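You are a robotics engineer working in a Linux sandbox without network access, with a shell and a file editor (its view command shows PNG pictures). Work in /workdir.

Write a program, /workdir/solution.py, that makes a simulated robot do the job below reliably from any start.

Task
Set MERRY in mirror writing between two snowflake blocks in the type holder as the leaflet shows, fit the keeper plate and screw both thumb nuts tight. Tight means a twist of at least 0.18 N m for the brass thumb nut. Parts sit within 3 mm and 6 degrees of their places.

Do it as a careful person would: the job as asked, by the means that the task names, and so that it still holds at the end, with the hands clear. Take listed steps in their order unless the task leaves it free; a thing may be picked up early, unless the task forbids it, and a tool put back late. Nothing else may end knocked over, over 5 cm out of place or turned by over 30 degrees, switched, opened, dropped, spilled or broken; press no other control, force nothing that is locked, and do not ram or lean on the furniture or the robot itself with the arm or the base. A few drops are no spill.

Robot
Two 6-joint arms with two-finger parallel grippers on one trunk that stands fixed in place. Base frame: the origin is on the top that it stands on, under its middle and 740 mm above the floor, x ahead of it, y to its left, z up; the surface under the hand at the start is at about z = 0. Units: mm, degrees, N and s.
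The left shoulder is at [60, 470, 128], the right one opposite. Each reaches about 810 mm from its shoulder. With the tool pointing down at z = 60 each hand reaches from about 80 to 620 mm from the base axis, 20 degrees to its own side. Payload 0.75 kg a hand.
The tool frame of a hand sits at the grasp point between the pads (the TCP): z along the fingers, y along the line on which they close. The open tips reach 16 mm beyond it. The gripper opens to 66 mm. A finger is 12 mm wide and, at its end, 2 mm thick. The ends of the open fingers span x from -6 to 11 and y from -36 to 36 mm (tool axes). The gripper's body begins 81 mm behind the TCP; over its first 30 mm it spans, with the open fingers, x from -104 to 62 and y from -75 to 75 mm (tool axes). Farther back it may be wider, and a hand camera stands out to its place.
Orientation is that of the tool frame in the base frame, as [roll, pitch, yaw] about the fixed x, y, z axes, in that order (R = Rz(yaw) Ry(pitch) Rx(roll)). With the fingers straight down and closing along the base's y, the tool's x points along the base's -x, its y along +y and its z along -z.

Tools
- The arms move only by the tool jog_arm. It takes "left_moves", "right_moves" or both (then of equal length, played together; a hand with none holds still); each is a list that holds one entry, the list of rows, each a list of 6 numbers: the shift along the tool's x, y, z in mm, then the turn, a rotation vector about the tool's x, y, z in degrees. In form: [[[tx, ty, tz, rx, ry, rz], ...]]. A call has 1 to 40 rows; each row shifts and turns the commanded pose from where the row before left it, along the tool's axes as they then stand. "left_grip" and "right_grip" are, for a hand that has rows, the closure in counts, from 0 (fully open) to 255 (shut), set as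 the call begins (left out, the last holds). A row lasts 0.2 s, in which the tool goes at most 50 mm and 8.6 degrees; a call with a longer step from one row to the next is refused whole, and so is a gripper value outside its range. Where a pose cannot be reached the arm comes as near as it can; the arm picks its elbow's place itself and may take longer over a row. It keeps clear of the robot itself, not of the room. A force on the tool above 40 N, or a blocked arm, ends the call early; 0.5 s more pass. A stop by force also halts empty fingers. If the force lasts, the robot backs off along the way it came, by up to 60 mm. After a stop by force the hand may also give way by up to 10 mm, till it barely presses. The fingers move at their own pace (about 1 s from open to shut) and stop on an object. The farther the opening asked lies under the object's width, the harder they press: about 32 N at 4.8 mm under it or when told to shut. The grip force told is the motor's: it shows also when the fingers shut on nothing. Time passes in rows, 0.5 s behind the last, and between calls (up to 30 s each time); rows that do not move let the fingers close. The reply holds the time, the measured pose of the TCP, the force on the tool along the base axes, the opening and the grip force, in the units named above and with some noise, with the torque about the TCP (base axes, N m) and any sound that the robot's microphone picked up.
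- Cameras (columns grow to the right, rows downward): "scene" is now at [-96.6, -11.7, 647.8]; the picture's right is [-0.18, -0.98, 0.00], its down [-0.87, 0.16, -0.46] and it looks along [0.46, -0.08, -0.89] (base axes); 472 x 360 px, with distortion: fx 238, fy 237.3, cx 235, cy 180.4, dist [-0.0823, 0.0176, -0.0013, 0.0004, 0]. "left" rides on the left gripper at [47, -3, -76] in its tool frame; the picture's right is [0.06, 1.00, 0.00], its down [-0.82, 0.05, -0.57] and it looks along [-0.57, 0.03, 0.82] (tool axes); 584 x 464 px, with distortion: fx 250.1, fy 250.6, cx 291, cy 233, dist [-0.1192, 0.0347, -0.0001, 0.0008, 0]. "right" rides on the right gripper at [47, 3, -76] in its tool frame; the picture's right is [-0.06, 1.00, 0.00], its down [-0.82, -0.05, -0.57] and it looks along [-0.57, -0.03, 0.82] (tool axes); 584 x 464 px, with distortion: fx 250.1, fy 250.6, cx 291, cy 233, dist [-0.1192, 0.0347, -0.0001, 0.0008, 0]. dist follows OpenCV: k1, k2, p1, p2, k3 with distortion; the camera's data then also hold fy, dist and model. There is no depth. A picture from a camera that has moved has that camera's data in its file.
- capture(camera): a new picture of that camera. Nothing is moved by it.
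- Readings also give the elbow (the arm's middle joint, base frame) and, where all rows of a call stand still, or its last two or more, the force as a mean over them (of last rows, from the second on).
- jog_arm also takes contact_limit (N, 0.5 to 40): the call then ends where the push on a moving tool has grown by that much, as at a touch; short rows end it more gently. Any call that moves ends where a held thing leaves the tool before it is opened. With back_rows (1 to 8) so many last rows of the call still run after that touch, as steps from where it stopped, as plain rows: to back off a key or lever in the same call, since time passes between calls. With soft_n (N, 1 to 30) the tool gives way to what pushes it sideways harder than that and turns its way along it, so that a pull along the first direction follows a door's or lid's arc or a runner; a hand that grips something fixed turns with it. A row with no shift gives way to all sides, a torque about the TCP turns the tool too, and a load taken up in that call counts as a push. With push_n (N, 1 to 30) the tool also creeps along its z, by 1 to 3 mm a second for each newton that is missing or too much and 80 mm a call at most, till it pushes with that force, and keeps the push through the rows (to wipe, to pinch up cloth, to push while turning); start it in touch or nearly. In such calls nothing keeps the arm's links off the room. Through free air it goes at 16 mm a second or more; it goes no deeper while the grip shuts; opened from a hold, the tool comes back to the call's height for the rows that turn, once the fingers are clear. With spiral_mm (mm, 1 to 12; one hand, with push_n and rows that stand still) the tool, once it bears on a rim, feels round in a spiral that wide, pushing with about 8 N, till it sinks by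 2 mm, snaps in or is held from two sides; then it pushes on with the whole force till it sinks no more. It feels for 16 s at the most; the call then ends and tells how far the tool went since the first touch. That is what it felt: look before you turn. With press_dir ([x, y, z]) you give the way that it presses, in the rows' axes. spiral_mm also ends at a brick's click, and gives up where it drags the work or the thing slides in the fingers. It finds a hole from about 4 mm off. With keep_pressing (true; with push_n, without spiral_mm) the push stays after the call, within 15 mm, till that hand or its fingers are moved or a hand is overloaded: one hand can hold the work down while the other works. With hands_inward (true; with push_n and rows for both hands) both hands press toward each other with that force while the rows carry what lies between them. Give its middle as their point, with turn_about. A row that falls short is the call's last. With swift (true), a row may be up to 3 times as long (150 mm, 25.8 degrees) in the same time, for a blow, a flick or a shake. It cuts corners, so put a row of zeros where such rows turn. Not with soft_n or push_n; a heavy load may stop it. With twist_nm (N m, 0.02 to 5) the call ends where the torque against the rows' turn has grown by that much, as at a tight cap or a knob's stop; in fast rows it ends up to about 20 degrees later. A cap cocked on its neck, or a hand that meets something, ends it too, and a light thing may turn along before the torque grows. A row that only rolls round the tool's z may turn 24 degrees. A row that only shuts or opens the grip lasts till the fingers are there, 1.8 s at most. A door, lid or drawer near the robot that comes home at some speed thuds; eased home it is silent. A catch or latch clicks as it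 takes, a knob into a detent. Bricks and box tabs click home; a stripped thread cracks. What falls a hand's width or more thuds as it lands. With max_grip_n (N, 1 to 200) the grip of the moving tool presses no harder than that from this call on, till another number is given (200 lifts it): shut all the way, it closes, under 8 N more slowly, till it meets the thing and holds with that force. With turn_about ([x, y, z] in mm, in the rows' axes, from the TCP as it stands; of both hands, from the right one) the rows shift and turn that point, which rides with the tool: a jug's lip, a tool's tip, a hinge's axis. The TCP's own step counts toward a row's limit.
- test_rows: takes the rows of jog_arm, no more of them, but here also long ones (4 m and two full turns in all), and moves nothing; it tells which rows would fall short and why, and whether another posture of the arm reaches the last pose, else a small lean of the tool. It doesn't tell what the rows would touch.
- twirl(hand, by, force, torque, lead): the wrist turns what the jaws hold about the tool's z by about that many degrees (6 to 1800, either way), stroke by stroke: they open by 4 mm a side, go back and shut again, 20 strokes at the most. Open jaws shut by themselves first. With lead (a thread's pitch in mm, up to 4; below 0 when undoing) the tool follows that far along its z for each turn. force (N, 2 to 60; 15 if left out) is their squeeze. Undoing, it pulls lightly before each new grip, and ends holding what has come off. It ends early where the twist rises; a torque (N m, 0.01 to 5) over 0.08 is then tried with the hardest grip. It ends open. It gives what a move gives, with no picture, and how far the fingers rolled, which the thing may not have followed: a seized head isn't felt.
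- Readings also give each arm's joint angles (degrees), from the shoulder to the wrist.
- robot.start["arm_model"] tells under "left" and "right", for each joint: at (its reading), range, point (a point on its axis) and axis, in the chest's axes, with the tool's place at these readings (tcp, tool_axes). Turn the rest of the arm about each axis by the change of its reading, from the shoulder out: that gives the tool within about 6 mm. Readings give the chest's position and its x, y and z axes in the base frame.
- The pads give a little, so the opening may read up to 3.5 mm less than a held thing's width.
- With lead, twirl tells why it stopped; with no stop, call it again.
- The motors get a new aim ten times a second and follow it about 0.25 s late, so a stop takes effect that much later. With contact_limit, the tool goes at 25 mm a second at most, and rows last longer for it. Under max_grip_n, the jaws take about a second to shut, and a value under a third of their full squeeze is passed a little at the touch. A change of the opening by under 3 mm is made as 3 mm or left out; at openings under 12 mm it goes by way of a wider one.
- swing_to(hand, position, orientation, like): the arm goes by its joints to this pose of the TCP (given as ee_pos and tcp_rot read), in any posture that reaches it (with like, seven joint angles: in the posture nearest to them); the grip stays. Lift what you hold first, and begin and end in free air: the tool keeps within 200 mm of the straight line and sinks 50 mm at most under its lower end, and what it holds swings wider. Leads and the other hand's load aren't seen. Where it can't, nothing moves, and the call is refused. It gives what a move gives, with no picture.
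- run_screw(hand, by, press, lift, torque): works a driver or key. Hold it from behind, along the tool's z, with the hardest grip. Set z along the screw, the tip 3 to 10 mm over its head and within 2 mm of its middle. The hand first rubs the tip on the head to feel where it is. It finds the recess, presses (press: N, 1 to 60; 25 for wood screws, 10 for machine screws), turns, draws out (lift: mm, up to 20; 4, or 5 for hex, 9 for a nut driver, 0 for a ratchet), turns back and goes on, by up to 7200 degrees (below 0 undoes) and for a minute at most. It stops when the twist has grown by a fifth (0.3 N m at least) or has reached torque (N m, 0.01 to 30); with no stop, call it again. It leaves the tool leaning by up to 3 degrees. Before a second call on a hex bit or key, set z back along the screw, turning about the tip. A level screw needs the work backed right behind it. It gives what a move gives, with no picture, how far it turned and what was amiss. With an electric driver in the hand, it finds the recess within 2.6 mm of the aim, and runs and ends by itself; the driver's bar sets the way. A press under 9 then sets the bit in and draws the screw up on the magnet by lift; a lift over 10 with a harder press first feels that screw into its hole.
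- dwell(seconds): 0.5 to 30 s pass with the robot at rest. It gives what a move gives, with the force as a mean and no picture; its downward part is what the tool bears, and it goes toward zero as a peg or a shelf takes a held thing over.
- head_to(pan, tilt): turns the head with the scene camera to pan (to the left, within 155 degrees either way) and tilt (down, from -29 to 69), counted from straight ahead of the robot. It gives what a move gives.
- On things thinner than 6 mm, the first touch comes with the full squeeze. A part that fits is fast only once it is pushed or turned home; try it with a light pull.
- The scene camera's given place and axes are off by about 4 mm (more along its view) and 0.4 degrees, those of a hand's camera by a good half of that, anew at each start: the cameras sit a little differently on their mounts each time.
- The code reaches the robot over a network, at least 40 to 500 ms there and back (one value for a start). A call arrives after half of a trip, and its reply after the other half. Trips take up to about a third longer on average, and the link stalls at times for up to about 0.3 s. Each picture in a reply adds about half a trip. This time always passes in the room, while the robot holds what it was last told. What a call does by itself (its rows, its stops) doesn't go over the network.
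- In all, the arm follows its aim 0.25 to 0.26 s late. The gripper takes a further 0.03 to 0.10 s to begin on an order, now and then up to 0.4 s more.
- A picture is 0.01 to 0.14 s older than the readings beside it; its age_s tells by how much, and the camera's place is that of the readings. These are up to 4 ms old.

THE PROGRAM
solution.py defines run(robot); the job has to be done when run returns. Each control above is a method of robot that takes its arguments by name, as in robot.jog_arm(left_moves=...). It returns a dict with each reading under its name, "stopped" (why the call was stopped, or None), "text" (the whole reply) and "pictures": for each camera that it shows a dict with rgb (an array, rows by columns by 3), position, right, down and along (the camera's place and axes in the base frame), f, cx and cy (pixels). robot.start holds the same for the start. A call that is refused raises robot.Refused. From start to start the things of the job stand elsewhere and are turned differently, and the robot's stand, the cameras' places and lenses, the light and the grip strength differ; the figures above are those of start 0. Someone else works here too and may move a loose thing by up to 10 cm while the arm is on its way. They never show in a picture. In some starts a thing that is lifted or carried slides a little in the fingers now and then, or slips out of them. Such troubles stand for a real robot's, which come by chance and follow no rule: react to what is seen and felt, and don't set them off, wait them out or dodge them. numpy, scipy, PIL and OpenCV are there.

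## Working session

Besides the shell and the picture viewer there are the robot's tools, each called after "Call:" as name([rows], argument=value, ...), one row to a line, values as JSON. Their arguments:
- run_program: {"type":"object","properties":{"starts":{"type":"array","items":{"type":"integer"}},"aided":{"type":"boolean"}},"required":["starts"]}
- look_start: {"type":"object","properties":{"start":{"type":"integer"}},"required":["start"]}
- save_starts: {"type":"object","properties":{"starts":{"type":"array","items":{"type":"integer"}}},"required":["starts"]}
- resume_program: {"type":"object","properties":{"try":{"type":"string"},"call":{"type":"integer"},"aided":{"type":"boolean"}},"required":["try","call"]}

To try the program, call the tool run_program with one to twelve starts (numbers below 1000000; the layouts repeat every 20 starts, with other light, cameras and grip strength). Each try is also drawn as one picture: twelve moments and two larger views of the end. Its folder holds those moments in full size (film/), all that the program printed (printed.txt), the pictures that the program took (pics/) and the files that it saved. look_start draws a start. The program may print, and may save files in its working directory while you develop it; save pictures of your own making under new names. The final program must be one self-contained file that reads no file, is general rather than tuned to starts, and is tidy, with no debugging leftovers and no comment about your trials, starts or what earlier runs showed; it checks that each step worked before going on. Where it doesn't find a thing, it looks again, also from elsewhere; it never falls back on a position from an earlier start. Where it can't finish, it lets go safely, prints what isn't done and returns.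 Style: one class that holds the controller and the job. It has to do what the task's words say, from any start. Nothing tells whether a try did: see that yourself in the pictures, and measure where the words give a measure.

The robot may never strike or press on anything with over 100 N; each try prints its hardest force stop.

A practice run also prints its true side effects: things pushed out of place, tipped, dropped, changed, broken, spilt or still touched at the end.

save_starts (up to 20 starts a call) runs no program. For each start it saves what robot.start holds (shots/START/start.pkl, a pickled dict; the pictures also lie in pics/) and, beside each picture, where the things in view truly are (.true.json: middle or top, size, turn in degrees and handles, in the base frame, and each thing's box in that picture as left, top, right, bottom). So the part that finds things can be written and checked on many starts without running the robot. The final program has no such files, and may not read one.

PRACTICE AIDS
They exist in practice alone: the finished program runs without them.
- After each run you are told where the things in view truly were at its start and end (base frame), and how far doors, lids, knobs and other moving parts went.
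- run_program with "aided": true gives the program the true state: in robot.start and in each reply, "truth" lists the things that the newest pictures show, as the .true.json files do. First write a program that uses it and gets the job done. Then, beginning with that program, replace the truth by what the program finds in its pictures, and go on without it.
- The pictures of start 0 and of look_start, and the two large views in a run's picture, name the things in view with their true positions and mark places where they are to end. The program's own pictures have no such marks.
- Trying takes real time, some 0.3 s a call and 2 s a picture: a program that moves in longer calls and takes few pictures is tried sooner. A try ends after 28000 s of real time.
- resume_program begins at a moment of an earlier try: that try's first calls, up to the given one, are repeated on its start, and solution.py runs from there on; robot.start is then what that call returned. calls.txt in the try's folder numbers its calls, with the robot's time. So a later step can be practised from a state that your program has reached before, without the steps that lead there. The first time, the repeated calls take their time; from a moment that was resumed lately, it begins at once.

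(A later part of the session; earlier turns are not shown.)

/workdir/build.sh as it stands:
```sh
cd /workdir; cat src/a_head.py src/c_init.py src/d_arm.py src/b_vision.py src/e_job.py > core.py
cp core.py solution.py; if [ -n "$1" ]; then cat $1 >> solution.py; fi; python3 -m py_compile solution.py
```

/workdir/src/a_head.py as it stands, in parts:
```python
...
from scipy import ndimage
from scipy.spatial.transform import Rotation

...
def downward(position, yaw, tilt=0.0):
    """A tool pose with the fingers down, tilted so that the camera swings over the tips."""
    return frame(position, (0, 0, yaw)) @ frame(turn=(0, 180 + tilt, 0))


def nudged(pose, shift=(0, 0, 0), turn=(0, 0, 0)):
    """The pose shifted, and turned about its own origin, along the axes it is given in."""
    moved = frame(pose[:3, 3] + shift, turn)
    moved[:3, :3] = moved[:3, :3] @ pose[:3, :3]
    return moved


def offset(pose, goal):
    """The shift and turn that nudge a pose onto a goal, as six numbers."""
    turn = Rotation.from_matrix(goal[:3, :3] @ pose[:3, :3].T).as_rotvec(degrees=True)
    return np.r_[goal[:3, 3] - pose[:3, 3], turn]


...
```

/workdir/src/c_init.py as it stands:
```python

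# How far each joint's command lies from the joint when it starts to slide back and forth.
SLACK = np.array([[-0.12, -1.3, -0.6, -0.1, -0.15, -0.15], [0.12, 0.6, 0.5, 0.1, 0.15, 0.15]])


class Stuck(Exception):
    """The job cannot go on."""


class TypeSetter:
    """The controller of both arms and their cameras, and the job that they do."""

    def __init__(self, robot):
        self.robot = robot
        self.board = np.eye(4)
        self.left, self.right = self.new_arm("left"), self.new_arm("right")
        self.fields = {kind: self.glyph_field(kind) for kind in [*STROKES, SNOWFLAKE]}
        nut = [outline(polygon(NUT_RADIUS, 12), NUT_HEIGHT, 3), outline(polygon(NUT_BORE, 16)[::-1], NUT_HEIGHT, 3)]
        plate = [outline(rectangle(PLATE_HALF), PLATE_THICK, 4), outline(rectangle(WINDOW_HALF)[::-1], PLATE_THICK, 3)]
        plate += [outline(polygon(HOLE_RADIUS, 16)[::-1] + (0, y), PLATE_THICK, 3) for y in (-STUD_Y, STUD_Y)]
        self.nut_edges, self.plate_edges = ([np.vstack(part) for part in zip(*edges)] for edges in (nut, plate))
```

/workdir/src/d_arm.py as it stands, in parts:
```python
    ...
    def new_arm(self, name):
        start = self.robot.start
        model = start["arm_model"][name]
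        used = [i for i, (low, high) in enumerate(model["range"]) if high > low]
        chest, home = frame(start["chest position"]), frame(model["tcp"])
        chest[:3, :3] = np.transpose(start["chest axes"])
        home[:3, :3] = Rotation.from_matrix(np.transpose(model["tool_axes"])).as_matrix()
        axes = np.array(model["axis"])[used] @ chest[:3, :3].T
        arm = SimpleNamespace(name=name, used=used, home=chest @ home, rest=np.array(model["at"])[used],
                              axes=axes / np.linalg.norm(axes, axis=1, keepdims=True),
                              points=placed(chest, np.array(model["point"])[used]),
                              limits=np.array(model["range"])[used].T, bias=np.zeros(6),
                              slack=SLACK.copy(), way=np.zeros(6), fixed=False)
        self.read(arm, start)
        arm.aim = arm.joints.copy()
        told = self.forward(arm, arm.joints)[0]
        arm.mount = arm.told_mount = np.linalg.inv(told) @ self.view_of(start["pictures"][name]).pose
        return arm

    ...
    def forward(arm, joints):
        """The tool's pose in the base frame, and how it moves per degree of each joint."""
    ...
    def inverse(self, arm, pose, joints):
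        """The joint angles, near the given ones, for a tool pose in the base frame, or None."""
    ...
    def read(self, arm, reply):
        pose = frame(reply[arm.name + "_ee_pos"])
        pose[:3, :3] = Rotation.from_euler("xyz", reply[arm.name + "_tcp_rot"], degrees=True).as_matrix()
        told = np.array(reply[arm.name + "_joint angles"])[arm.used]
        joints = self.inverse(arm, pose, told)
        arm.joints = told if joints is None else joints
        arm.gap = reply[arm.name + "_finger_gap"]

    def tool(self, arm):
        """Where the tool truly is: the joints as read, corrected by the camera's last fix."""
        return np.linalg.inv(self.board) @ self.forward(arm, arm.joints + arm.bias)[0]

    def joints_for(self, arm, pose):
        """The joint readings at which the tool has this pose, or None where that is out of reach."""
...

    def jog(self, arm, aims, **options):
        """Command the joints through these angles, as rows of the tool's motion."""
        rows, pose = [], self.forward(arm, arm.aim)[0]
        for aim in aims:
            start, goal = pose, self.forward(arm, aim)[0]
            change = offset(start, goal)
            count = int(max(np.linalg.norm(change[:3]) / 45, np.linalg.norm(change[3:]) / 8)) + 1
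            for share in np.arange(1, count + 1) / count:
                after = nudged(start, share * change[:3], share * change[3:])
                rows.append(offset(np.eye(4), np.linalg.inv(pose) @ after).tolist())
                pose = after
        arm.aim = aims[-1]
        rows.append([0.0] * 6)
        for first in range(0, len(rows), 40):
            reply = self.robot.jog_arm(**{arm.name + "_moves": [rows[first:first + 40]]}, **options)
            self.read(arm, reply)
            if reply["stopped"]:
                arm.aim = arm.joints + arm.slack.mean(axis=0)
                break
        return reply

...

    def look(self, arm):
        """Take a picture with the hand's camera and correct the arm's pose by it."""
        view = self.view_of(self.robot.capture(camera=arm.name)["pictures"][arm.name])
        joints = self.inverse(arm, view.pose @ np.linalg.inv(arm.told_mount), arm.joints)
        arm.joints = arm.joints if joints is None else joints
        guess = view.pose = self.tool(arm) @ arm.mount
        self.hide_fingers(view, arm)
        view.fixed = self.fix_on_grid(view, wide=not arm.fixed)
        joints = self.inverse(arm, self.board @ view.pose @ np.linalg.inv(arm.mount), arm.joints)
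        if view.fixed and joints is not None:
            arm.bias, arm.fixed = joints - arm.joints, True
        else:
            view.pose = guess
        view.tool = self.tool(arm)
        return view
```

```bash
cd /workdir && cat runs/008_start*/printed.txt
```

```text
(300, 400, 150) 250.0 [-0.15  1.42  1.05  0.27 -0.59 -0.4 ] [ 0.29  0.77  7.04  0.49 -9.15 -3.  ]
(250, 200, 120) 330.0 [ 0.1   1.71  0.89  0.15 -0.48 -0.07] [-0.15  1.46  5.98  1.76 -9.13 -3.44]
(250, 60, 120) 452.0 [ 0.01  2.19  0.72  0.3  -0.38 -0.35] [ 0.08  0.51  5.67  0.9  -8.53 -1.83]
(250, -60, 120) 563.0 [-0.02  0.83  0.97  0.13 -0.63 -0.23] [ 0.03  0.21  7.07  0.31 -8.35 -1.12]
(340, -50, 120) 591.0 [-0.05 -0.66  0.98  0.31 -0.5  -0.47] [ 0.06  0.32  9.61  0.24 -9.32 -1.66]
0 [ 0.6 -0.7  9.4] [ 0.4  0.1 -0.2] [ 0.4  0.3 -0.6] [ 0.5  0.2 -1.3] [ 0.5  0.3 -1.5] [-0.3  0.2 -0.1] [-0.2  0.2  0. ]
0 [ 1.9 -1.5 -1.5] [ 1.1  0.2 -3.3] [-0.5  1.  -3.9] [-1.   1.5 -2.2] [-0.5  0.6  0.6] [-0.2  0.2  0. ] [0.9 0.6 0.1]
1 [-0.5  0.  11.6] [-0.5 -0.7 -0.1] [-0.6 -0.6 -0.5] [-0.9 -0.1 -1.3] [-0.4  0.2 -1.7] [-0.1 -0.1 -0.3] [ 0.   0.  -0.4]
1 [-0.1  0.  -1.7] [ 0.6  0.4 -1.9] [ 0.3  1.5 -2.2] [ 0.1  1.1 -0.6] [ 0.3 -0.5  1.5] [ 0.   0.  -0.4] [ 0.2  0.2 -0.3]
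2 [-0.4 -0.  12. ] [-0.4 -1.   0.3] [-0.5 -0.6 -1. ] [-1.   0.3 -3.6] [-1.1  0.8 -3.9] [ 0.1 -0.1  0. ] [ 0.4  0.1 -0.2]
2 [-0.5 -0.4 -3.9] [-1.1  0.7 -4.3] [-0.1  0.3 -0.2] [0.  0.1 0.1] [0.1 0.  0.3] [ 0.4  0.1 -0.2] [ 0.7  0.3 -0.3]
3 [-1.3 -1.8  6.9] [-2.2 -0.1  1. ] [-0.9  0.3  1.1] [-0.3  0.2  1.4] [ 0.4 -0.2  1.8] [-0.   0.1  0.2] [-0.4 -0.1 -0.1]
3 [0.8 1.  1.8] [1.  0.8 2. ] [1.1 0.3 2.2] [ 0.8 -0.9  1.5] [ 0.4 -0.4 -1.2] [-0.4 -0.1 -0.1] [-0.8 -0.3  0. ]
4 [ 1.1  0.9 10.2] [1.4 0.5 0.4] [ 0.3  0.4 -0.7] [-0.6 -0.2 -1. ] [-0.7 -0.3 -1.2] [0.1 0.2 0.1] [0.3 0.1 0.1]
4 [-0.6 -2.2 -1.2] [-0.9 -1.5 -2.1] [-0.5 -0.4 -4. ] [-0.1  1.2 -4.2] [-0.1  2.  -1.8] [0.3 0.1 0.1] [1.3 0.5 0. ]
5 [ 0.4  0.6 12.2] [ 0.9  0.1 -0.2] [ 0.9  0.3 -0.6] [ 0.8  0.2 -1. ] [ 0.3  0.1 -1.2] [-0.2 -0.2  0.1] [ 0.  -0.2  0.4]
5 [ 1.1  1.4 -1.2] [ 0.2  1.3 -1.7] [-0.5  1.  -0.1] [ 0.  -0.1 -0.1] [ 0.  -0.3  0.1] [ 0.  -0.2  0.4] [ 0.2 -0.1  0.3]
6 [-2.1  1.6  8.8] [-1.6 -0.3  6.8] [-0.3  0.6 -0.4] [-0.2  0.7 -0.3] [-0.2  0.3  1.2] [0.6 0.4 0.1] [-0.2  0.2 -0.2]
6 [-0.7 -0.8  1.2] [ 0.1 -0.7  1.6] [ 0.7 -0.9  1.8] [ 0.9 -0.  -2.7] [ 0.9  0.1 -2.7] [-0.2  0.2 -0.2] [-0.2  0.1 -0.1]
7 [-2.   1.4  7.8] [-1.5 -1.   8.2] [-1.9 -0.  -3.4] [ 0.3  1.3 -2. ] [ 1.  -0.5  6.4] [ 0.7  0.1 -0.3] [-0.3 -0.2 -0.6]
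7 [ 0.9 -0.4  6.4] [ 1.  -0.5  2. ] [ 0.3  1.3 -5.8] [0.5 0.  1.4] [-0.6 -0.4  1.7] [-0.3 -0.2 -0.6] [-0.1 -0.2 -0.6]
(300, 400, 150) 250.0 [-0.14  1.38  0.96  0.13 -0.54 -0.31] [ 0.08  0.86  7.13  0.58 -9.13 -3.27]
(250, 200, 120) 330.0 [-0.05  1.69  0.89  0.17 -0.43 -0.56] [-0.05  1.45  6.05  1.8  -9.18 -2.98]
(250, 60, 120) 452.0 [-0.    2.11  0.9   0.18 -0.45 -0.32] [ 0.03  0.72  5.21  0.95 -8.34 -1.64]
(250, -60, 120) 563.0 [-0.02  0.86  1.13  0.27 -0.43 -0.51] [ 0.02  0.07  6.93  0.33 -8.5  -0.99]
(340, -50, 120) 591.0 [ 0.04 -0.55  0.31  0.16 -0.2  -0.38] [-0.04  0.3   9.59  0.39 -9.31 -1.69]
0 [ 0.5  0.4 10.5] [ 0.6  0.3 -0.8] [ 0.5  0.4 -1.2] [ 0.4  0.5 -1.5] [ 0.1  0.8 -1.8] [ 0.  -0.3  0.2] [ 0.2 -0.1  0.1]
0 [ 1.5 -1.  -1.8] [ 0.3 -0.6 -2.2] [-0.6  0.2 -2.7] [-1.4  1.2 -3.2] [-1.1  0.7 -0.1] [ 0.2 -0.1  0.1] [ 1.2  0.4 -0. ]
1 [-1.5  1.   7.9] [-0.7 -1.   0.1] [-1.1  0.1 -1. ] [-0.6  0.4 -1.3] [-0.3  0.5 -1.5] [ 0.4  0.2 -0.4] [ 0.7  0.3 -0.6]
1 [ 0.   0.3 -1.5] [ 0.   1.1 -2. ] [0.1 0.4 0.6] [0.3 0.2 0.8] [0.4 0.  0.4] [ 0.7  0.3 -0.6] [ 0.9  0.4 -0.6]
2 [-0.9  0.9  4.9] [-0.8 -0.   0.8] [-0.8 -0.2  0.2] [-0.8 -0.  -1.1] [-0.3  0.3 -1.3] [ 0.5 -0.  -0.1] [ 0.6 -0.  -0.3]
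2 [ 0.3 -0.9 -1.3] [ 0.3 -0.9 -1.7] [ 0.1  0.  -2. ] [-0.2  0.6 -2.2] [-0.7  1.5 -2.3] [ 0.6 -0.  -0.3] [ 1.4  0.4 -0.4]
3 [ 0.9 -0.3  4.4] [ 0.5  1.3 -3. ] [ 0.5  1.5 -2.2] [ 1.1 -0.4  4.6] [ 0.3 -0.9  2.2] [ 0.1  0.2 -0.1] [ 0.1  0.2 -0.1]
3 [0.7 0.3 2.2] [-0.   0.1 -0.3] [-0.1  0.2 -0.6] [-0.3  0.3 -0.8] [-0.4  0.4 -0. ] [ 0.1  0.2 -0.1] [ 0.2  0.3 -0.1]
4 [ 1.5  1.4 12.7] [2.  0.4 0.2] [ 0.5  1.1 -2.3] [-0.3  0.9 -2.6] [-1.1  1.5 -1.2] [0.1 0.1 0.2] [0.5 0.3 0.2]
4 [-1.  -0.4 -1.2] [-1.1 -0.2 -0.4] [-1.  -0.4 -0.2] [-0.3 -0.6  0.3] [-0.1 -0.6  0.3] [0.5 0.3 0.2] [0.5 0.4 0.2]
5 [-0.5  1.1 13.8] [ 1.2 -0.2 -0.7] [ 0.7  1.  -2.6] [ 0.5  1.3 -2.9] [ 0.4  1.  -0.8] [-0.3 -0.2  0.1] [0.2 0.1 0.2]
5 [ 1.2  2.3 -0.8] [-0.1  0.1  1.3] [-0.1 -0.1  1.3] [-0.1 -0.3  1.2] [ 0.1 -0.8  0.4] [0.2 0.1 0.2] [-0.  -0.   0.2]
6 [ 0.  -0.2 11. ] [0.  0.4 0.8] [0.2 0.3 0.3] [0.2 0.3 0.5] [0.2 0.2 0.9] [ 0.3 -0.1 -0.4] [ 0.1 -0.2 -0.3]
6 [-0.3 -0.9  0.9] [-1.1 -1.3  0.1] [ 0.1 -0.1 -2.6] [ 0.2 -0.  -2.3] [-0.1  1.1 -1.5] [ 0.1 -0.2 -0.3] [ 0.3  0.2 -0.3]
7 [-1.8  1.4  9.3] [-1.1 -0.4  6.2] [-0.9 -1.3  3.4] [-1.6 -0.  -3.5] [ 0.6  0.9 -2.2] [ 0.4  0.5 -0.1] [-0.1  0.3 -0.3]
7 [ 0.5  1.  -2.2] [ 0.7  0.9 -0.8] [1.1 0.  3.8] [ 1.5 -0.8  3.3] [ 0.3  0.8 -5.4] [-0.1  0.3 -0.3] [-0.2  0.2 -0.3]
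```

```bash
cd /workdir && python3 - <<'EOF'
s=open('src/d_arm.py').read()
a=s.index('    def jog(self'); b=s.index('    def look(self')
new='''    def slack(self, arm, joints):
        """Half the play that friction leaves in each joint; the shoulder's grows with the reach."""
        reach = np.linalg.norm(self.forward(arm, joints)[0][:2, 3] - arm.points[0, :2])
        return SLACK + SLACK_PER_MM * reach

    def command_for(self, arm, joints, lead):
        return self.forward(arm, joints + lead - SAG * self.slack(arm, joints))[0]

    def jog(self, arm, commands, **options):
        """Send the command through these poses of the base frame, as rows of the tool's motion."""
        rows = []
        for goal in commands:
            start, change = arm.command, offset(arm.command, goal)
            count = int(max(np.linalg.norm(change[:3]) / 45, np.linalg.norm(change[3:]) / 8)) + 1
            for share in np.arange(1, count + 1) / count:
                after = nudged(start, share * change[:3], share * change[3:])
                rows.append(offset(np.eye(4), np.linalg.inv(arm.command) @ after).round(6).tolist())
                arm.command = after
        rows.append([0.0] * 6)
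        for first in range(0, len(rows), 40):
            reply = self.robot.jog_arm(**{arm.name + "_moves": [rows[first:first + 40]]}, **options)
            self.read(arm, reply)
            if reply["stopped"]:
                self.relax(arm)
                break
        return reply

    def relax(self, arm):
        """Take the command to be where the arm is, as after a motion that the robot ended itself."""
        arm.lead = np.zeros(6)
        arm.command = self.command_for(arm, arm.joints, arm.lead)

    def move(self, arm, pose, pace=25.0, **options):
        """Go straight to a pose, easing in and out; pace is the mean mm per row.

        The command leads each joint by its slack, so that all joints start and turn back together.
        """
        goal = self.joints_for(arm, pose)
        if goal is None:
            raise RuntimeError(f"the {arm.name} arm cannot reach {np.round(pose[:3, 3])}")
        start, end = (self.forward(arm, joints)[0][:3, 3] for joints in (arm.joints, goal))
        count = int(max(np.linalg.norm(end - start) / pace, np.abs(goal - arm.joints).max() / 5)) + 1
        arm.command = self.command_for(arm, arm.joints, arm.lead)
        last, commands = arm.joints, []
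        for share in (1 - np.cos(np.arange(1, count + 1) * np.pi / count)) / 2:
            joints = arm.joints + share * (goal - arm.joints)
            between = self.forward(arm, joints)[0]
            between[:3, 3] = start + share * (end - start)
            straight = self.inverse(arm, between, joints)
            joints = joints if straight is None else straight
            slack = self.slack(arm, joints)
            moving = np.abs(joints - last) > 0.15 * slack
            arm.lead = np.where(moving, np.sign(joints - last) * slack, arm.lead)
            last = np.where(moving, joints, last)
            commands.append(self.command_for(arm, last, arm.lead))
        return self.jog(arm, commands, **options)

    def nudge(self, arm, shift, turn=(0, 0, 0), **options):
        """Shift the tool by some millimetres, allowing for the joints that will stick.

        The robot follows a turn of its command only in steps, so exact moves are made without one.
        """
        shift, turn = (self.board[:3, :3] @ way for way in (shift, turn))
        before, slack = arm.joints, self.slack(arm, arm.joints)
        slopes = self.forward(arm, before)[1]

        def leads(step):
            return arm.lead + np.linalg.solve(slopes, np.r_[step, turn])

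        def misfit(step):
            return slopes[:3] @ (leads(step) - arm.lead - STICK * (np.clip(leads(step), -slack, slack) - arm.lead)) - shift

        step = least_squares(misfit, shift, diff_step=None).x
        lead0 = arm.lead
        lead = leads(step)
        reply = self.jog(arm, [nudged(arm.command, step, turn)], **options)
        if not reply["stopped"]:
            moved = arm.joints - before
            self.log.append((before, lead0, lead - lead0, moved, slack, shift, turn))
            arm.lead = np.clip(lead - moved, -slack, slack)
            slid = (np.abs(moved) > 0.1 + 0.2 * slack) & (moved * lead > 0)
            arm.lead = np.where(slid, np.sign(moved) * slack, arm.lead)
        return reply

'''
s=s[:a]+new+s[b:]
s=s.replace('''bias=np.zeros(6),
                              slack=SLACK.copy(), way=np.zeros(6), fixed=False)''','bias=np.zeros(6), fixed=False)').replace("        arm.aim = arm.joints.copy()\n","        self.relax(arm)\n")
open('src/d_arm.py','w').write(s)
s=open('src/c_init.py').read()
a=s.index('# How far each'); b=s.index('class TypeSetter')
s=s[:a]+'''# Friction: how far a joint's command leads it while it slides, and the share of that lost to sagging.
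SLACK = np.array([0.1, 0.2, 0.45, 0.12, 0.24, 0.15])
SLACK_PER_MM, SAG, STICK = np.array([0, 0.0019, 0, 0, 0, 0]), np.array([0, 0.75, 0, 0, 0, 0]), 0.85


'''+s[b:]
s=s.replace("        self.robot = robot\n","        self.robot = robot\n        self.log = []\n")
open('src/c_init.py','w').write(s)
s=open('src/a_head.py').read()
s=s.replace("from scipy.spatial","from scipy.optimize import least_squares\nfrom scipy.spatial")
open('src/a_head.py','w').write(s)
EOF
cat > src/e_job.py <<'EOF'

    def run(self):
        import pickle
        np.set_printoptions(suppress=True, precision=2, linewidth=200)
        self.move(self.right, downward((300, -450, 200), 0, 0))
        arm = self.left
        self.move(arm, downward((250, -60, 150), 90, 20))
        rng = np.random.default_rng(1)
        out = open("out.txt", "w")
        for k in range(12):
            goal = downward((250 + rng.uniform(-5, 5), -60 + rng.uniform(-66, 66) + 200 * (k > 8), 90), 90, 20)
            self.move(arm, nudged(goal, (0, 0, 50)))
            self.move(arm, nudged(goal, (0, 0, 15)))
            errs = [offset(nudged(goal, (0, 0, 15)), self.tool(arm))]
            for dz in (10, 6, 3, 0):
                g = nudged(goal, (0, 0, dz))
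                self.nudge(arm, offset(self.tool(arm), g)[:3])
                errs.append(offset(g, self.tool(arm)))
            print(k, *[e[:3].round(1) for e in errs], errs[0][3:].round(1), errs[-1][3:].round(1), file=out)
            g = nudged(goal, rng.uniform(-2, 2, 3) * (1, 1, 0))
            errs = [offset(g, self.tool(arm))]
            for i in range(4):
                self.nudge(arm, -errs[-1][:3])
                errs.append(offset(g, self.tool(arm)))
            print("   ", k, *[e[:3].round(1) for e in errs], errs[0][3:].round(1), errs[-1][3:].round(1), file=out)
        out.close()
        pickle.dump(self.log, open("log.pkl", "wb"))


def run(robot):
    TypeSetter(robot).run()
EOF
sh build.sh
```

```text
(no output)
```

Call:
run_program(starts=[0,3], aided=true)

```text
start 0: the program ran to its end; ended at 138 s after 122 calls; force stops 0; side effects: none; picture: runs/009_start0/film.png
truly, at the start (base frame, mm): snowflake type block middle [283.0, 135.0, 20.0], turned -105.0 degrees; letter m type block middle [164.0, 200.0, 20.0], turned -90.0 degrees; letter e type block middle [350.0, 200.0, 20.0], turned -90.0 degrees; letter r type block middle [181.0, 101.0, 20.0], turned -117.0 degrees; letter r type block middle [350.0, 148.0, 20.0], turned -90.0 degrees; letter y type block middle [226.0, 200.0, 20.0], turned -90.0 degrees; snowflake type block middle [164.0, 148.0, 20.0], turned -90.0 degrees; keeper plate middle [355.0, -100.0, 23.0], turned -90.0 degrees; brass thumb nut middle [280.0, -275.0, 16.0], turned -90.0 degrees; brass thumb nut middle [223.0, -258.0, 16.0], turned -101.0 degrees; leaflet middle [531.0, -83.0, 133.0], turned -91.0 degrees; iron type holder middle [250.0, -60.0, 26.0], turned -90.0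 degrees; type project board middle [250.0, -60.0, 10.0], turned -90.0 degrees; letter n type block middle [288.0, 200.0, 20.0], turned -90.0 degrees; letter l type block middle [226.0, 148.0, 20.0], turned -90.0 degrees
truly, at the end (base frame, mm): snowflake type block middle [283.0, 135.0, 20.0], turned -105.0 degrees; letter m type block middle [164.0, 200.0, 20.0], turned -90.0 degrees; letter e type block middle [350.0, 200.0, 20.0], turned -90.0 degrees; letter r type block middle [181.0, 101.0, 20.0], turned -117.0 degrees; letter r type block middle [350.0, 148.0, 20.0], turned -90.0 degrees; letter y type block middle [226.0, 200.0, 20.0], turned -90.0 degrees; snowflake type block middle [164.0, 148.0, 20.0], turned -90.0 degrees; keeper plate middle [355.0, -100.0, 23.0], turned -90.0 degrees; brass thumb nut middle [280.0, -275.0, 16.0], turned -90.0 degrees; brass thumb nut middle [223.0, -258.0, 16.0], turned -101.0 degrees; letter n type block middle [288.0, 200.0, 20.0], turned -90.0 degrees; letter l type block middle [226.0, 148.0, 20.0], turned -90.0 degrees; iron type holder middle [250.0, -60.0, 26.0], turned -90.0 degrees; type project board middle [250.0, -60.0, 10.0], turned -90.0 degrees; tin middle [125.0, -655.0, 12.0], turned -90.0 degrees; snowman middle [30.0, -650.0, 31.0], turned -90.0 degrees

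start 3: the program ran to its end; ended at 141 s after 122 calls; force stops 0; side effects: none; picture: runs/009_start3/film.png
truly, at the start (base frame, mm): snowflake type block middle [288.0, 148.0, 20.0], turned -90.0 degrees; letter m type block middle [164.0, 200.0, 20.0], turned -90.0 degrees; letter e type block middle [350.0, 200.0, 20.0], turned -90.0 degrees; letter r type block middle [164.0, 96.0, 20.0], turned -90.0 degrees; letter r type block middle [350.0, 148.0, 20.0], turned -90.0 degrees; letter y type block middle [215.0, 202.0, 20.0], turned 28.0 degrees; snowflake type block middle [164.0, 148.0, 20.0], turned -90.0 degrees; keeper plate middle [355.0, -100.0, 23.0], turned -90.0 degrees; brass thumb nut middle [280.0, -275.0, 16.0], turned -90.0 degrees; brass thumb nut middle [210.0, -275.0, 16.0], turned -90.0 degrees; leaflet middle [515.0, -108.0, 133.0], turned -89.0 degrees; letter n type block middle [288.0, 200.0, 20.0], turned -90.0 degrees; iron type holder middle [250.0, -60.0, 26.0], turned -90.0 degrees; type project board middle [250.0, -60.0, 10.0], turned -90.0 degrees; letter l type block middle [226.0, 148.0, 20.0], turned -90.0 degrees
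truly, at the end (base frame, mm): snowflake type block middle [288.0, 148.0, 20.0], turned -90.0 degrees; letter m type block middle [164.0, 200.0, 20.0], turned -90.0 degrees; letter e type block middle [350.0, 200.0, 20.0], turned -90.0 degrees; letter r type block middle [164.0, 96.0, 20.0], turned -90.0 degrees; letter r type block middle [350.0, 148.0, 20.0], turned -90.0 degrees; letter y type block middle [215.0, 202.0, 20.0], turned 28.0 degrees; snowflake type block middle [164.0, 148.0, 20.0], turned -90.0 degrees; keeper plate middle [355.0, -100.0, 23.0], turned -90.0 degrees; brass thumb nut middle [280.0, -275.0, 16.0], turned -90.0 degrees; brass thumb nut middle [210.0, -275.0, 16.0], turned -90.0 degrees; letter n type block middle [288.0, 200.0, 20.0], turned -90.0 degrees; letter l type block middle [226.0, 148.0, 20.0], turned -90.0 degrees; iron type holder middle [250.0, -60.0, 26.0], turned -90.0 degrees; type project board middle [250.0, -60.0, 10.0], turned -90.0 degrees; tin middle [125.0, -655.0, 12.0], turned -90.0 degrees; leaflet middle [515.0, -108.0, 133.0], turned -89.0 degrees
```

```bash
cd /workdir && cat runs/009_start*/out.txt
```

```text
0 [ 0.1 -0.7  0.8] [-0.2  0.8 -0.4] [ 0.3 -0.3 -0.4] [-0.   0.5 -0.5] [0.2 0.3 0.4] [-0.1 -0.   0. ] [ 0.  -0.   0.2]
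    0 [ 1.6 -1.5  0.4] [ 0.8  0.  -1.8] [-0.3  0.8 -2. ] [-0.4  1.  -2.1] [-0.5  1.1 -2.2] [ 0.  -0.   0.2] [0.7 0.4 0.2]
1 [-1.1 -0.6  1.3] [-0.8 -0.4  0.2] [ 0.6 -0.2 -0.8] [ 0.7 -0.2  0.1] [ 0.7  0.6 -0.4] [ 0.   0.1 -0.2] [-0.1  0.1 -0. ]
    1 [ 1.   0.4 -0.4] [ 0.   0.4 -0.8] [ 0.   0.4 -0.9] [-0.2  0.6 -1.1] [-0.2  0.6 -1.1] [-0.1  0.1 -0. ] [ 0.1  0.2 -0.2]
2 [-1.4 -0.1  0. ] [ 0.1 -0.1  0.1] [ 0.6  0.6 -0.6] [ 0.5  0.5 -0.2] [ 1.  -0.3  0.5] [-0.2  0.1 -0. ] [-0.2  0.  -0. ]
    2 [ 1.6 -1.5  0.5] [ 0.9 -0.4 -0.7] [ 0.6  0.1 -1. ] [-0.3  0.7 -1.7] [-1.   1.5 -2. ] [-0.2  0.  -0. ] [ 0.8  0.6 -0. ]
3 [-0.5  0.8  0.1] [-0.8  0.5  0.2] [ 0.2 -0.2  1.2] [-0.3  0.6 -1.6] [ 0.2 -0.2  2.2] [-0.1 -0.   0. ] [-1.  -0.4 -0.1]
    3 [0.6 1.  2.2] [ 0.9 -0.2  3. ] [ 1.1 -0.9  3.5] [-0.5  1.  -4.2] [-0.  -0.1  1. ] [-1.  -0.4 -0.1] [-1.2 -0.5 -0.1]
4 [-0.6  0.5  0.6] [-0.2 -0.3 -0.4] [ 0.1 -0.1 -0.4] [-0.3 -0.3  0.1] [-0.2 -0.1 -0.5] [ 0.2 -0.   0. ] [0.2 0.2 0.1]
    4 [-0.1 -2.  -0.5] [ 0.7  0.5 -1.2] [ 0.7  0.8 -1.4] [ 0.5  1.1 -1.6] [ 0.1  1.1 -1.7] [0.2 0.2 0.1] [1.  0.5 0.1]
5 [-0.2  1.4  2.1] [ 0.5 -0.2  0.2] [ 0.6 -0.5 -0.7] [ 0.1  0.5 -0.4] [-0.3 -0.7 -0.9] [ 0.   0.1 -0.1] [-0.1 -0.   0.1]
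    5 [ 0.5  0.6 -0.9] [-0.2  0.6 -1.8] [-0.4  0.  -2.5] [-0.6  0.  -0.7] [-0.5  0.  -0.6] [-0.1 -0.   0.1] [ 0.4  0.2 -0.2]
6 [ 0.4 -1.  -0.8] [-0.2  0.1  0.5] [ 0.  -0.3  0.9] [-0.3  0.2 -2.1] [-0.3  0.   0.6] [ 0.3 -0.4 -0.2] [ 0.4 -0.3  0.1]
    6 [-0.8 -1.1  0.6] [-1.  -0.7 -0.7] [-1.7  0.9 -3.3] [ 0.7 -0.3  1.9] [ 0.7  0.2 -0.8] [ 0.4 -0.3  0.1] [ 0.7 -0.1  0. ]
7 [-0.2 -0.4  0.3] [-0.5 -0.5  0.9] [-1.   0.8 -1.3] [-0.4 -0.9  2.4] [-0.7  0.7 -0.8] [ 0.   0.1 -0.2] [-0.1  0.2 -0.3]
    7 [-0.8  0.8 -0.8] [0.1 0.4 0.3] [ 0.6 -0.7  2.2] [ 1.2 -2.   2.4] [-0.4  1.7 -4.1] [-0.1  0.2 -0.3] [ 0.   0.2 -0.2]
8 [ 0.7  0.6 -1. ] [-0.   0.3  0.7] [ 0.1 -1.4  0.6] [-0.4  0.1 -0.5] [-0.3 -0.4  0.5] [0.2 0.  0.3] [ 0.2 -0.2  0.3]
    8 [-0.7  0.5  0.5] [-0.6  0.9 -0.4] [ 0.   0.3 -0.7] [ 0.   0.2 -0.5] [-0.1  0.3  0.3] [ 0.2 -0.2  0.3] [0.6 0.1 0.2]
9 [0.1 0.4 0.2] [ 0.6 -0.1 -0.3] [0.  0.4 0.5] [0.1 0.6 0.7] [ 0.7 -0.3 -0.5] [-0.4 -0.1  0. ] [-0.3 -0.2  0.2]
    9 [-0.3  1.1 -0.5] [-1.1  0.4 -1. ] [-1.3  0.5 -1.3] [-0.5 -0.5  0.1] [-0.3 -0.7  0.3] [-0.3 -0.2  0.2] [ 0.   0.2 -0.2]
10 [-0.5 -0.9 -0.9] [-0.5 -0.2  0.3] [-0.5  0.6  0. ] [ 0.3 -0.6 -0.2] [-0.2  0.6  0. ] [0.2 0.3 0.1] [ 0.3  0.3 -0. ]
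    10 [ 1.  -0.6  0. ] [ 0.8 -0.4 -0.3] [ 0.   0.4 -0.6] [-0.2  0.5 -0.7] [-0.6  0.7 -0.7] [ 0.3  0.3 -0. ] [0.8 0.8 0.2]
11 [-0.3 -0.1  0.9] [-0.  -1.3 -0.2] [-0.7 -0.5  0.2] [-0.6 -0.9  0.1] [ 0.4  0.2 -0.1] [-0.2  0.2  0. ] [-0.2  0.2 -0.3]
    11 [-1.1 -1.3 -0.1] [-0.5  0.5 -1. ] [-0.6  0.7 -1.2] [-0.5  0.3 -0.4] [-0.2  0.   0. ] [-0.2  0.2 -0.3] [ 0.   0.4 -0.1]
0 [ 1.  -0.6  0.1] [ 0.3  0.7 -0.5] [-0.1  0.   0.2] [-0.4 -0.2 -0.1] [-0.3 -0.4  0.8] [-0.   0.1 -0. ] [-0.   0.1  0.2]
    0 [ 1.1 -2.2  0.8] [-0.5  1.2 -3.4] [-0.9  1.7 -3.7] [-0.3 -0.3  1. ] [-0.2 -0.4  1.1] [-0.   0.1  0.2] [0.7 0.5 0. ]
1 [ 0.1 -2.5  1.5] [-0.8 -0.2 -0.5] [-0.3  0.5 -1. ] [0.5 0.2 0.6] [ 0.6  0.3 -0.8] [-0.4 -0.2 -0.1] [-0.4 -0.2 -0.3]
    1 [ 0.9  0.1 -0.8] [ 0.5  0.5 -1.2] [ 0.2  1.  -1.4] [-0.2  1.  -1.6] [-0.6  0.9 -1.8] [-0.4 -0.2 -0.3] [-0.1  0.  -0.4]
2 [-1.  -0.4 -0.5] [-0.3  0.5  0.4] [ 0.4  0.1 -0.6] [0.2 0.2 0.1] [ 0.2  0.2 -1.5] [ 0.2 -0.1 -0.3] [ 0.2  0.  -0. ]
    2 [ 0.8 -1.  -1.5] [-0.5  0.5 -4.3] [-1.3  2.2 -4.6] [-0.1 -1.3  2. ] [ 0.1 -0.2  0.3] [ 0.2  0.  -0. ] [ 0.5  0.4 -0.1]
3 [1.1 0.3 1.5] [-0.3  0.7  0.3] [-0.1  0.   0.6] [ 0.3 -0.5  2.4] [-0.8  0.2 -0.7] [-0.2  0.1 -0. ] [-0.8 -0.4 -0.3]
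    3 [-0.4  1.4 -0.7] [-0.7 -1.   2.4] [-0.6 -1.3  2.8] [-1.  -0.1 -2. ] [-0.   1.  -2.4] [-0.8 -0.4 -0.3] [-1.  -0.5 -0.5]
4 [-0.7  1.4 -3.9] [ 0.1  2.2 -0.5] [ 1.1 -0.7  0.3] [ 0.6 -0.3 -1.2] [-0.  -0.2  1.3] [ 0.2  0.5 -0.1] [ 0.7  0.5 -0.1]
    4 [ 0.1 -2.1  1.3] [-1.1  0.2 -2.4] [-1.1  1.  -2.6] [-0.2  2.  -2.7] [0.3 0.8 0.7] [ 0.7  0.5 -0.1] [ 1.3  0.8 -0.1]
5 [1.  1.  0.9] [-0.7 -0.1  0.6] [-0.5 -1.2 -0.4] [-0.5  1.  -2.5] [-0.3  1.1  0.3] [0.1 0.3 0.3] [ 0.4  0.1 -0. ]
    5 [0.5 2.4 0.3] [ 0.2 -0.1  1.5] [-0.1 -0.2  0.2] [-0.1 -0.4  0.1] [-0.1 -0.5  0. ] [ 0.4  0.1 -0. ] [0.6 0.2 0. ]
6 [-1.2  0.  -0.4] [-0.5 -0.6  0.5] [-0.5  0.6 -0.7] [ 0.  -0.2  3. ] [ 0.4 -0.4  0.8] [-0.2  0.4  0.1] [-0.8 -0.1 -0.1]
    6 [-0.1 -1.5  0.8] [-0.3 -0.2 -1.2] [-0.3 -0.  -1. ] [-0.6  0.6 -1. ] [-0.5  0.7 -0. ] [-0.8 -0.1 -0.1] [-0.4  0.1 -0.1]
7 [-0.5 -0.2 -0.9] [-0.4 -0.2  2.1] [-0.7  1.1 -1.5] [-0.1 -0.   3.9] [-0.3  1.  -3.5] [ 0.3 -0.1  0.2] [-0.2  0.1 -0.1]
    7 [-0.4  1.1 -3.5] [ 0.1 -0.5  2.9] [ 0.4 -1.   4.1] [-0.4  1.6 -3.8] [-0.2  0.6 -0.6] [-0.2  0.1 -0.1] [-0.5  0.  -0.2]
8 [ 1.6 -0.4 -0.3] [1.3 0.1 0.1] [-0.1  0.5 -0.5] [ 0.2 -0.2 -0. ] [-0.1  0.3  0. ] [ 0.1 -0.  -0. ] [-0.  -0.   0.3]
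    8 [-0.5  1.2  0. ] [-1.   1.1 -0.4] [-1.  -0.1  0. ] [-0.9 -0.3  0.1] [ 0.   0.  -0.3] [-0.  -0.   0.3] [0.5 0.2 0. ]
9 [-0.7  0.5  0.8] [ 0.9 -0.2  0.1] [ 1.3 -0.5 -0.1] [ 0.1  0.6 -0.5] [-0.4  0.6  0.6] [-0.2  0.1 -0.1] [-0.2  0.2  0.2]
    9 [-1.4  2.   0.6] [-1.1  1.3 -2.6] [-1.6  1.7 -2.9] [-0.3 -0.8  1.1] [ 0.1 -0.6  0.3] [-0.2  0.2  0.2] [ 0.1  0.5 -0.2]
10 [-1.   1.  -1.1] [-0.1  0.   0.5] [ 0.3 -0.5  1. ] [-0.1 -0.1  0.1] [ 0.2 -0.3  0.9] [-0.2 -0.1 -0.1] [-0.2 -0.1  0.1]
    10 [ 1.4 -1.5  0.9] [ 0.  -0.  -0.8] [-0.3  0.2 -1. ] [-0.4  0.3 -1.1] [-0.6  0.7 -1.1] [-0.2 -0.1  0.1] [0.2 0.2 0. ]
11 [-0.1  0.9 -1. ] [0.3 0.8 0.1] [1.2 0.1 0.9] [ 0.3  0.  -0.3] [-0.  -0.2 -0.4] [-0.1 -0.2  0.1] [-0.2 -0.1  0.4]
    11 [-1.5 -1.7 -0.4] [-2.2 -0.9 -0.8] [ 0.7  1.2 -0.8] [ 0.6  1.2 -0.9] [-1.3  0.3 -1. ] [-0.2 -0.1  0.4] [0.1 0.2 0.2]
```

```bash
cd /workdir && cat > s4.py <<'EOF'
import pickle, numpy as np, tools,cv2
np.set_printoptions(suppress=True, precision=2, linewidth=220)
L=[]
for s in (0,3):
    L+=pickle.load(open(f'runs/009_start{s}/log.pkl','rb'))
b,l0,d,m,sl=(np.array([x[i] for x in L]) for i in range(5))
for i in list(range(0,32))+list(range(56,64)): print(i%8,l0[i],d[i],m[i])
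img=np.full((800,1200,3),255,np.uint8)
for j in range(6):
    ox,oy=j%3*400+200,j//3*400+200
    for v in np.arange(-2,2.1,0.5):
        cv2.line(img,(ox+int(v*100),oy-195),(ox+int(v*100),oy+195),(200,200,200) if v else (0,0,0));cv2.line(img,(ox-195,oy+int(v*100)),(ox+195,oy+int(v*100)),(200,200,200) if v else (0,0,0))
    for x,y,l in zip(l0[:,j]+d[:,j],m[:,j],l0[:,j]):
        if abs(x)<2: cv2.circle(img,(ox+int(x*100),oy-int(y*100)),2,(255,0,0) if l>0 else (0,0,255),-1)
cv2.imwrite('tmp/a.png',img)
EOF
python3 s4.py
```

```text
0 [-0.1   1.16  0.45  0.12 -0.24 -0.15] [-0.03  0.24  0.8   0.15 -1.01 -0.27] [-0.05  0.12  1.07  0.18 -1.16 -0.33]
1 [-0.08  1.17  0.45  0.12 -0.24 -0.15] [ 0.19  0.37  0.14  0.   -0.54  0.11] [ 0.03  0.51 -0.02 -0.04 -0.42  0.08]
2 [ 0.08  1.16  0.45  0.12 -0.24 -0.12] [ 0.04  0.11  0.36  0.05 -0.47 -0.07] [ 0.    0.05  0.56  0.05 -0.61 -0.02]
3 [ 0.1   1.16  0.45  0.12 -0.24 -0.15] [ 0.03  0.26  0.1   0.04 -0.36 -0.05] [-0.01  0.19  0.13  0.05 -0.31 -0.09]
4 [ 0.1   1.16  0.42  0.11 -0.24 -0.11] [ 0.09 -0.95  0.25 -0.14  0.67  0.27] [-0.    0.03  0.33  0.04 -0.01  0.01]
5 [ 0.1   0.19  0.45 -0.07  0.24  0.15] [ 0.09 -0.21 -0.   -0.06  0.19  0.15] [ 0.06 -0.01 -0.01  0.    0.37  0.06]
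6 [ 0.1  -0.01  0.45 -0.12  0.24  0.15] [ 0.01 -0.03 -0.   -0.01  0.03  0.02] [ 0.   -0.03  0.07  0.01 -0.04 -0.01]
7 [ 0.1  -0.    0.38 -0.12  0.24  0.15] [ 0.01 -0.05  0.05 -0.   -0.    0.01] [ 0.02  0.03 -0.05 -0.08  0.1   0.07]
0 [-0.1   1.19  0.45  0.12 -0.24 -0.15] [-0.16  0.35  0.7   0.18 -1.01 -0.4 ] [-0.1   0.32  0.73  0.34 -1.05 -0.44]
1 [-0.1   1.19  0.45  0.12 -0.24 -0.15] [-0.11  0.26  0.43  0.13 -0.66 -0.28] [-0.15  0.43  0.29  0.09 -0.59 -0.3 ]
2 [-0.1   1.19  0.45  0.12 -0.24 -0.15] [ 0.24  0.05  0.36 -0.03 -0.45  0.18] [ 0.01  0.07  0.34  0.   -0.54 -0.05]
3 [ 0.1   1.18  0.45  0.08 -0.24  0.09] [ 0.08  0.13  0.44  0.05 -0.57 -0.04] [-0.01  0.07  0.59  0.02 -0.68  0.07]
4 [ 0.1   1.19  0.45  0.11 -0.24 -0.02] [ 0.13 -0.14 -0.32 -0.11  0.43  0.25] [ 0.08  0.03  0.    0.06  0.1  -0.06]
5 [ 0.1   1.02  0.13 -0.06  0.08  0.15] [ 0.03  0.02 -0.18 -0.03  0.16  0.07] [ 0.    0.01  0.01  0.   -0.02 -0.  ]
6 [ 0.1   1.03 -0.06 -0.1   0.24  0.15] [ 0.02 -0.06  0.05 -0.01 -0.    0.03] [ 0.03  0.01 -0.   -0.07  0.07  0.07]
7 [ 0.09  0.97 -0.01 -0.03  0.17  0.11] [ 0.02 -0.03 -0.05 -0.02  0.07  0.04] [0. 0. 0. 0. 0. 0.]
0 [-0.1   1.26  0.45  0.12 -0.24 -0.15] [-0.16  0.32  0.43  0.13 -0.72 -0.32] [-0.17  0.36  0.34  0.17 -0.66 -0.44]
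1 [-0.1   1.26  0.45  0.12 -0.24 -0.15] [ 0.02  0.17  0.52  0.06 -0.68 -0.11] [-0.08  0.14  0.68  0.11 -0.8  -0.25]
2 [ 0.01  1.26  0.45  0.07 -0.24 -0.15] [ 0.17  0.18  0.17 -0.03 -0.37  0.12] [ 0.04  0.19  0.16 -0.07 -0.28  0.12]
3 [ 0.1   1.25  0.45  0.11 -0.24 -0.15] [ 0.07  0.2   0.23  0.02 -0.44  0.  ] [ 0.01  0.23  0.09 -0.02 -0.45 -0.03]
4 [ 0.1   1.22  0.45  0.12 -0.24 -0.12] [ 0.09 -0.95  0.26 -0.11  0.67  0.24] [ 0.02  0.07  0.03 -0.04  0.34  0.12]
5 [ 0.1   0.2   0.45  0.05  0.24 -0.01] [ 0.07 -0.24 -0.   -0.05  0.23  0.13] [-0.03 -0.01  0.05  0.1   0.11 -0.18]
6 [ 0.1  -0.03  0.4  -0.1   0.24  0.15] [ 0.07 -0.13  0.05 -0.03  0.07  0.1 ] [ 0.07 -0.02  0.12 -0.05  0.09  0.18]
7 [ 0.1  -0.15  0.33 -0.09  0.22  0.15] [ 0.   -0.12  0.1  -0.    0.02  0.01] [ 0.02  0.02 -0.05  0.01  0.36  0.12]
0 [ 0.1  -1.36  0.45  0.12 -0.24 -0.15] [-0.21  0.42  0.94  0.15 -1.32 -0.42] [ 0.02 -0.1   1.19  0.15 -1.37 -0.36]
1 [-0.1  -0.83  0.45  0.12 -0.24 -0.15] [-0.06  0.35  0.78  0.09 -1.11 -0.23] [-0.07 -0.02  0.71  0.07 -1.11 -0.26]
2 [-0.1  -0.46  0.45  0.12 -0.24 -0.15] [ 0.16  0.04  0.8  -0.01 -0.86  0.05] [ 0.01  0.02  1.05  0.09 -0.95 -0.07]
3 [ 0.05 -0.44  0.45  0.02 -0.24 -0.03] [-0.04  1.   -0.9   0.02 -0.09 -0.06] [ 0.01 -0.08  0.06 -0.08 -0.34  0.05]
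4 [ 0.    0.63 -0.45  0.12 -0.24 -0.14] [ 0.13  0.25  0.   -0.03 -0.26  0.11] [ 0.01  0.04 -0.15  0.01 -0.21  0.02]
5 [ 0.1   0.84 -0.3   0.07 -0.24 -0.05] [ 0.07  0.32 -0.15 -0.02 -0.18  0.05] [ 0.   -0.09  0.13  0.03 -0.36 -0.01]
6 [ 0.1   1.25 -0.45  0.03 -0.24  0.01] [ 0.08 -0.99  1.69  0.02 -0.7  -0.02] [ 0.1   0.15  1.06 -0.05 -0.6   0.06]
7 [ 0.07  0.1   0.45  0.09 -0.24 -0.07] [-0.18  0.53 -1.7  -0.02  1.18 -0.02] [-0.02 -0.02 -0.91  0.    0.73 -0.1 ]
0 [ 0.1  -1.38  0.45  0.12 -0.24 -0.15] [-0.22 -0.09  1.19  0.12 -1.05 -0.38] [-0.   -0.07  0.99  0.15 -0.98 -0.07]
1 [-0.1  -1.38  0.45  0.12 -0.24 -0.15] [-0.06 -0.09  1.09  0.07 -0.99 -0.21] [-0.02 -0.15  1.42  0.12 -1.02 -0.31]
2 [-0.1  -1.32  0.45  0.07 -0.24 -0.15] [-0.06  1.03 -0.9   0.03 -0.12 -0.08] [ 0.01  0.01 -0.03 -0.   -0.51  0.01]
3 [-0.1  -0.3  -0.42  0.1  -0.24 -0.15] [-0.06 -0.91  2.01  0.08 -1.08 -0.22] [-0.03 -0.09  1.29  0.05 -0.86 -0.19]
4 [-0.1  -1.12  0.45  0.12 -0.24 -0.15] [-0.04  0.86 -1.12  0.    0.27 -0.01] [-0.06 -0.03 -0.11 -0.   -0.08 -0.04]
5 [-0.08 -0.23 -0.45  0.12  0.1  -0.12] [ 0.18  0.39 -0.04 -0.04 -0.38  0.14] [-0.01  0.03 -0.34  0.01 -0.    0.03]
6 [ 0.1   0.14 -0.45  0.07 -0.24 -0.  ] [ 0.03  0.15  0.   -0.   -0.16  0.01] [ 0.02  0.09 -0.13 -0.09 -0.31  0.06]
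7 [ 0.1   0.2  -0.32  0.12 -0.24 -0.05] [ 0.04 -1.33  1.38 -0.01 -0.05  0.04] [ 0.01 -0.16  1.33  0.06 -0.19 -0.07]
```

View /workdir/tmp/a.png

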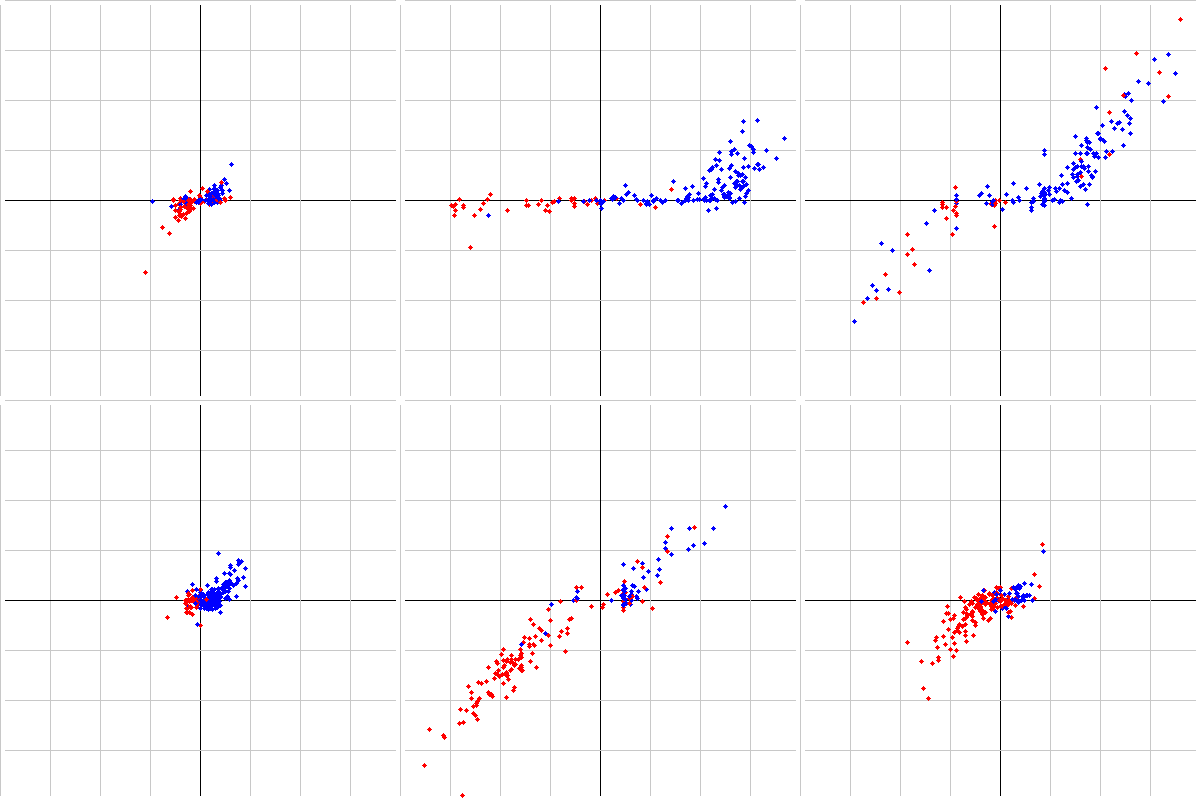

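```bash
cd /workdir && grep -n "mk(" runs/005_start2/solution.py | head -20; python3 - <<'EOF'
import pickle,json,numpy as np
st=pickle.load(open('/workdir/shots/0/start.pkl','rb'))
print(st['arm_model']['left']['range'], st['arm_model']['right']['range'])
for s in range(20):
    T=json.load(open(f'/workdir/shots/{s}/pics/000_scene.true.json'))['things']
    h=[t for t in T if 'holder' in t['name']][0]['centre']
    o=[]
    for t in T:
        n=t['name'].replace(' type block','').replace('letter ','').replace('brass thumb ','')
        k=[k for k in t if 'turn' in k][0]
        if 'holder' in n or 'board' in n: continue
        if abs(t[k]+90)>0.5 or 'leaflet' in n: o.append(f"{n[:6]}({t['centre'][0]-h[0]:.0f},{t['centre'][1]-h[1]:.0f},{(t[k]+90+180)%360-180:.0f})")
    print(s,h[:2],*o)
print([t for t in T if 'leaflet' in t['name'] or 'plate' in t['name']])
EOF
```

```text
6:def mk(p,yaw=0,tilt=0):
47:    go('right',mk([330,-420,220],0,0))
48:    go('left',mk([330,420,220],0,0))
51:    go(h,mk([bx,by+230,150],0,25),'survey')
52:    go(h,mk([bx,by+280,150],90,25),'survey90')
56:            go(h,mk([t['centre'][0],t['centre'][1],70 if abs(a)<40 else 100],90+a,20),t['name'])
57:    go(h,mk([bx,by+60,90],90,20),'holder')
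58:    go(h,mk([bx,by-66,70],90,20),'holder')
59:    for a in (90,0,-90): go(h,mk([bx,by+111,90],a,0),'stud')
60:    go(h,mk([330,420,220],0,0))
62:    go(h,mk([bx-20,by-215,150],0,20),'nuts')
64:        if 'nut' in t['name']: go(h,mk([t['centre'][0],t['centre'][1],55],0,0),'nut')
65:    go(h,mk([bx+60,by-100,120],-90,10))
66:    go(h,mk([bx+105,by-40,100],-90,10),'plate')
67:    go(h,mk([bx+105,by-40,55],-90,10),'plate')
68:    go(h,mk([bx,by,80],-90,10),'holder')
69:    for a in (-90,0,90): go(h,mk([bx,by-111,90],a,0),'stud')
[[-175.0, 175.0], [-104.0, 70.0], [0.0, 0.0], [2.0, 178.0], [-175.0, 175.0], [-105.0, 126.0], [-175.0, 175.0]] [[-175.0, 175.0], [-104.0, 70.0], [0.0, 0.0], [2.0, 178.0], [-175.0, 175.0], [-105.0, 126.0], [-175.0, 175.0]]Traceback (most recent call last):
  File "<stdin>", line 10, in <module>
IndexError: list index out of range
```

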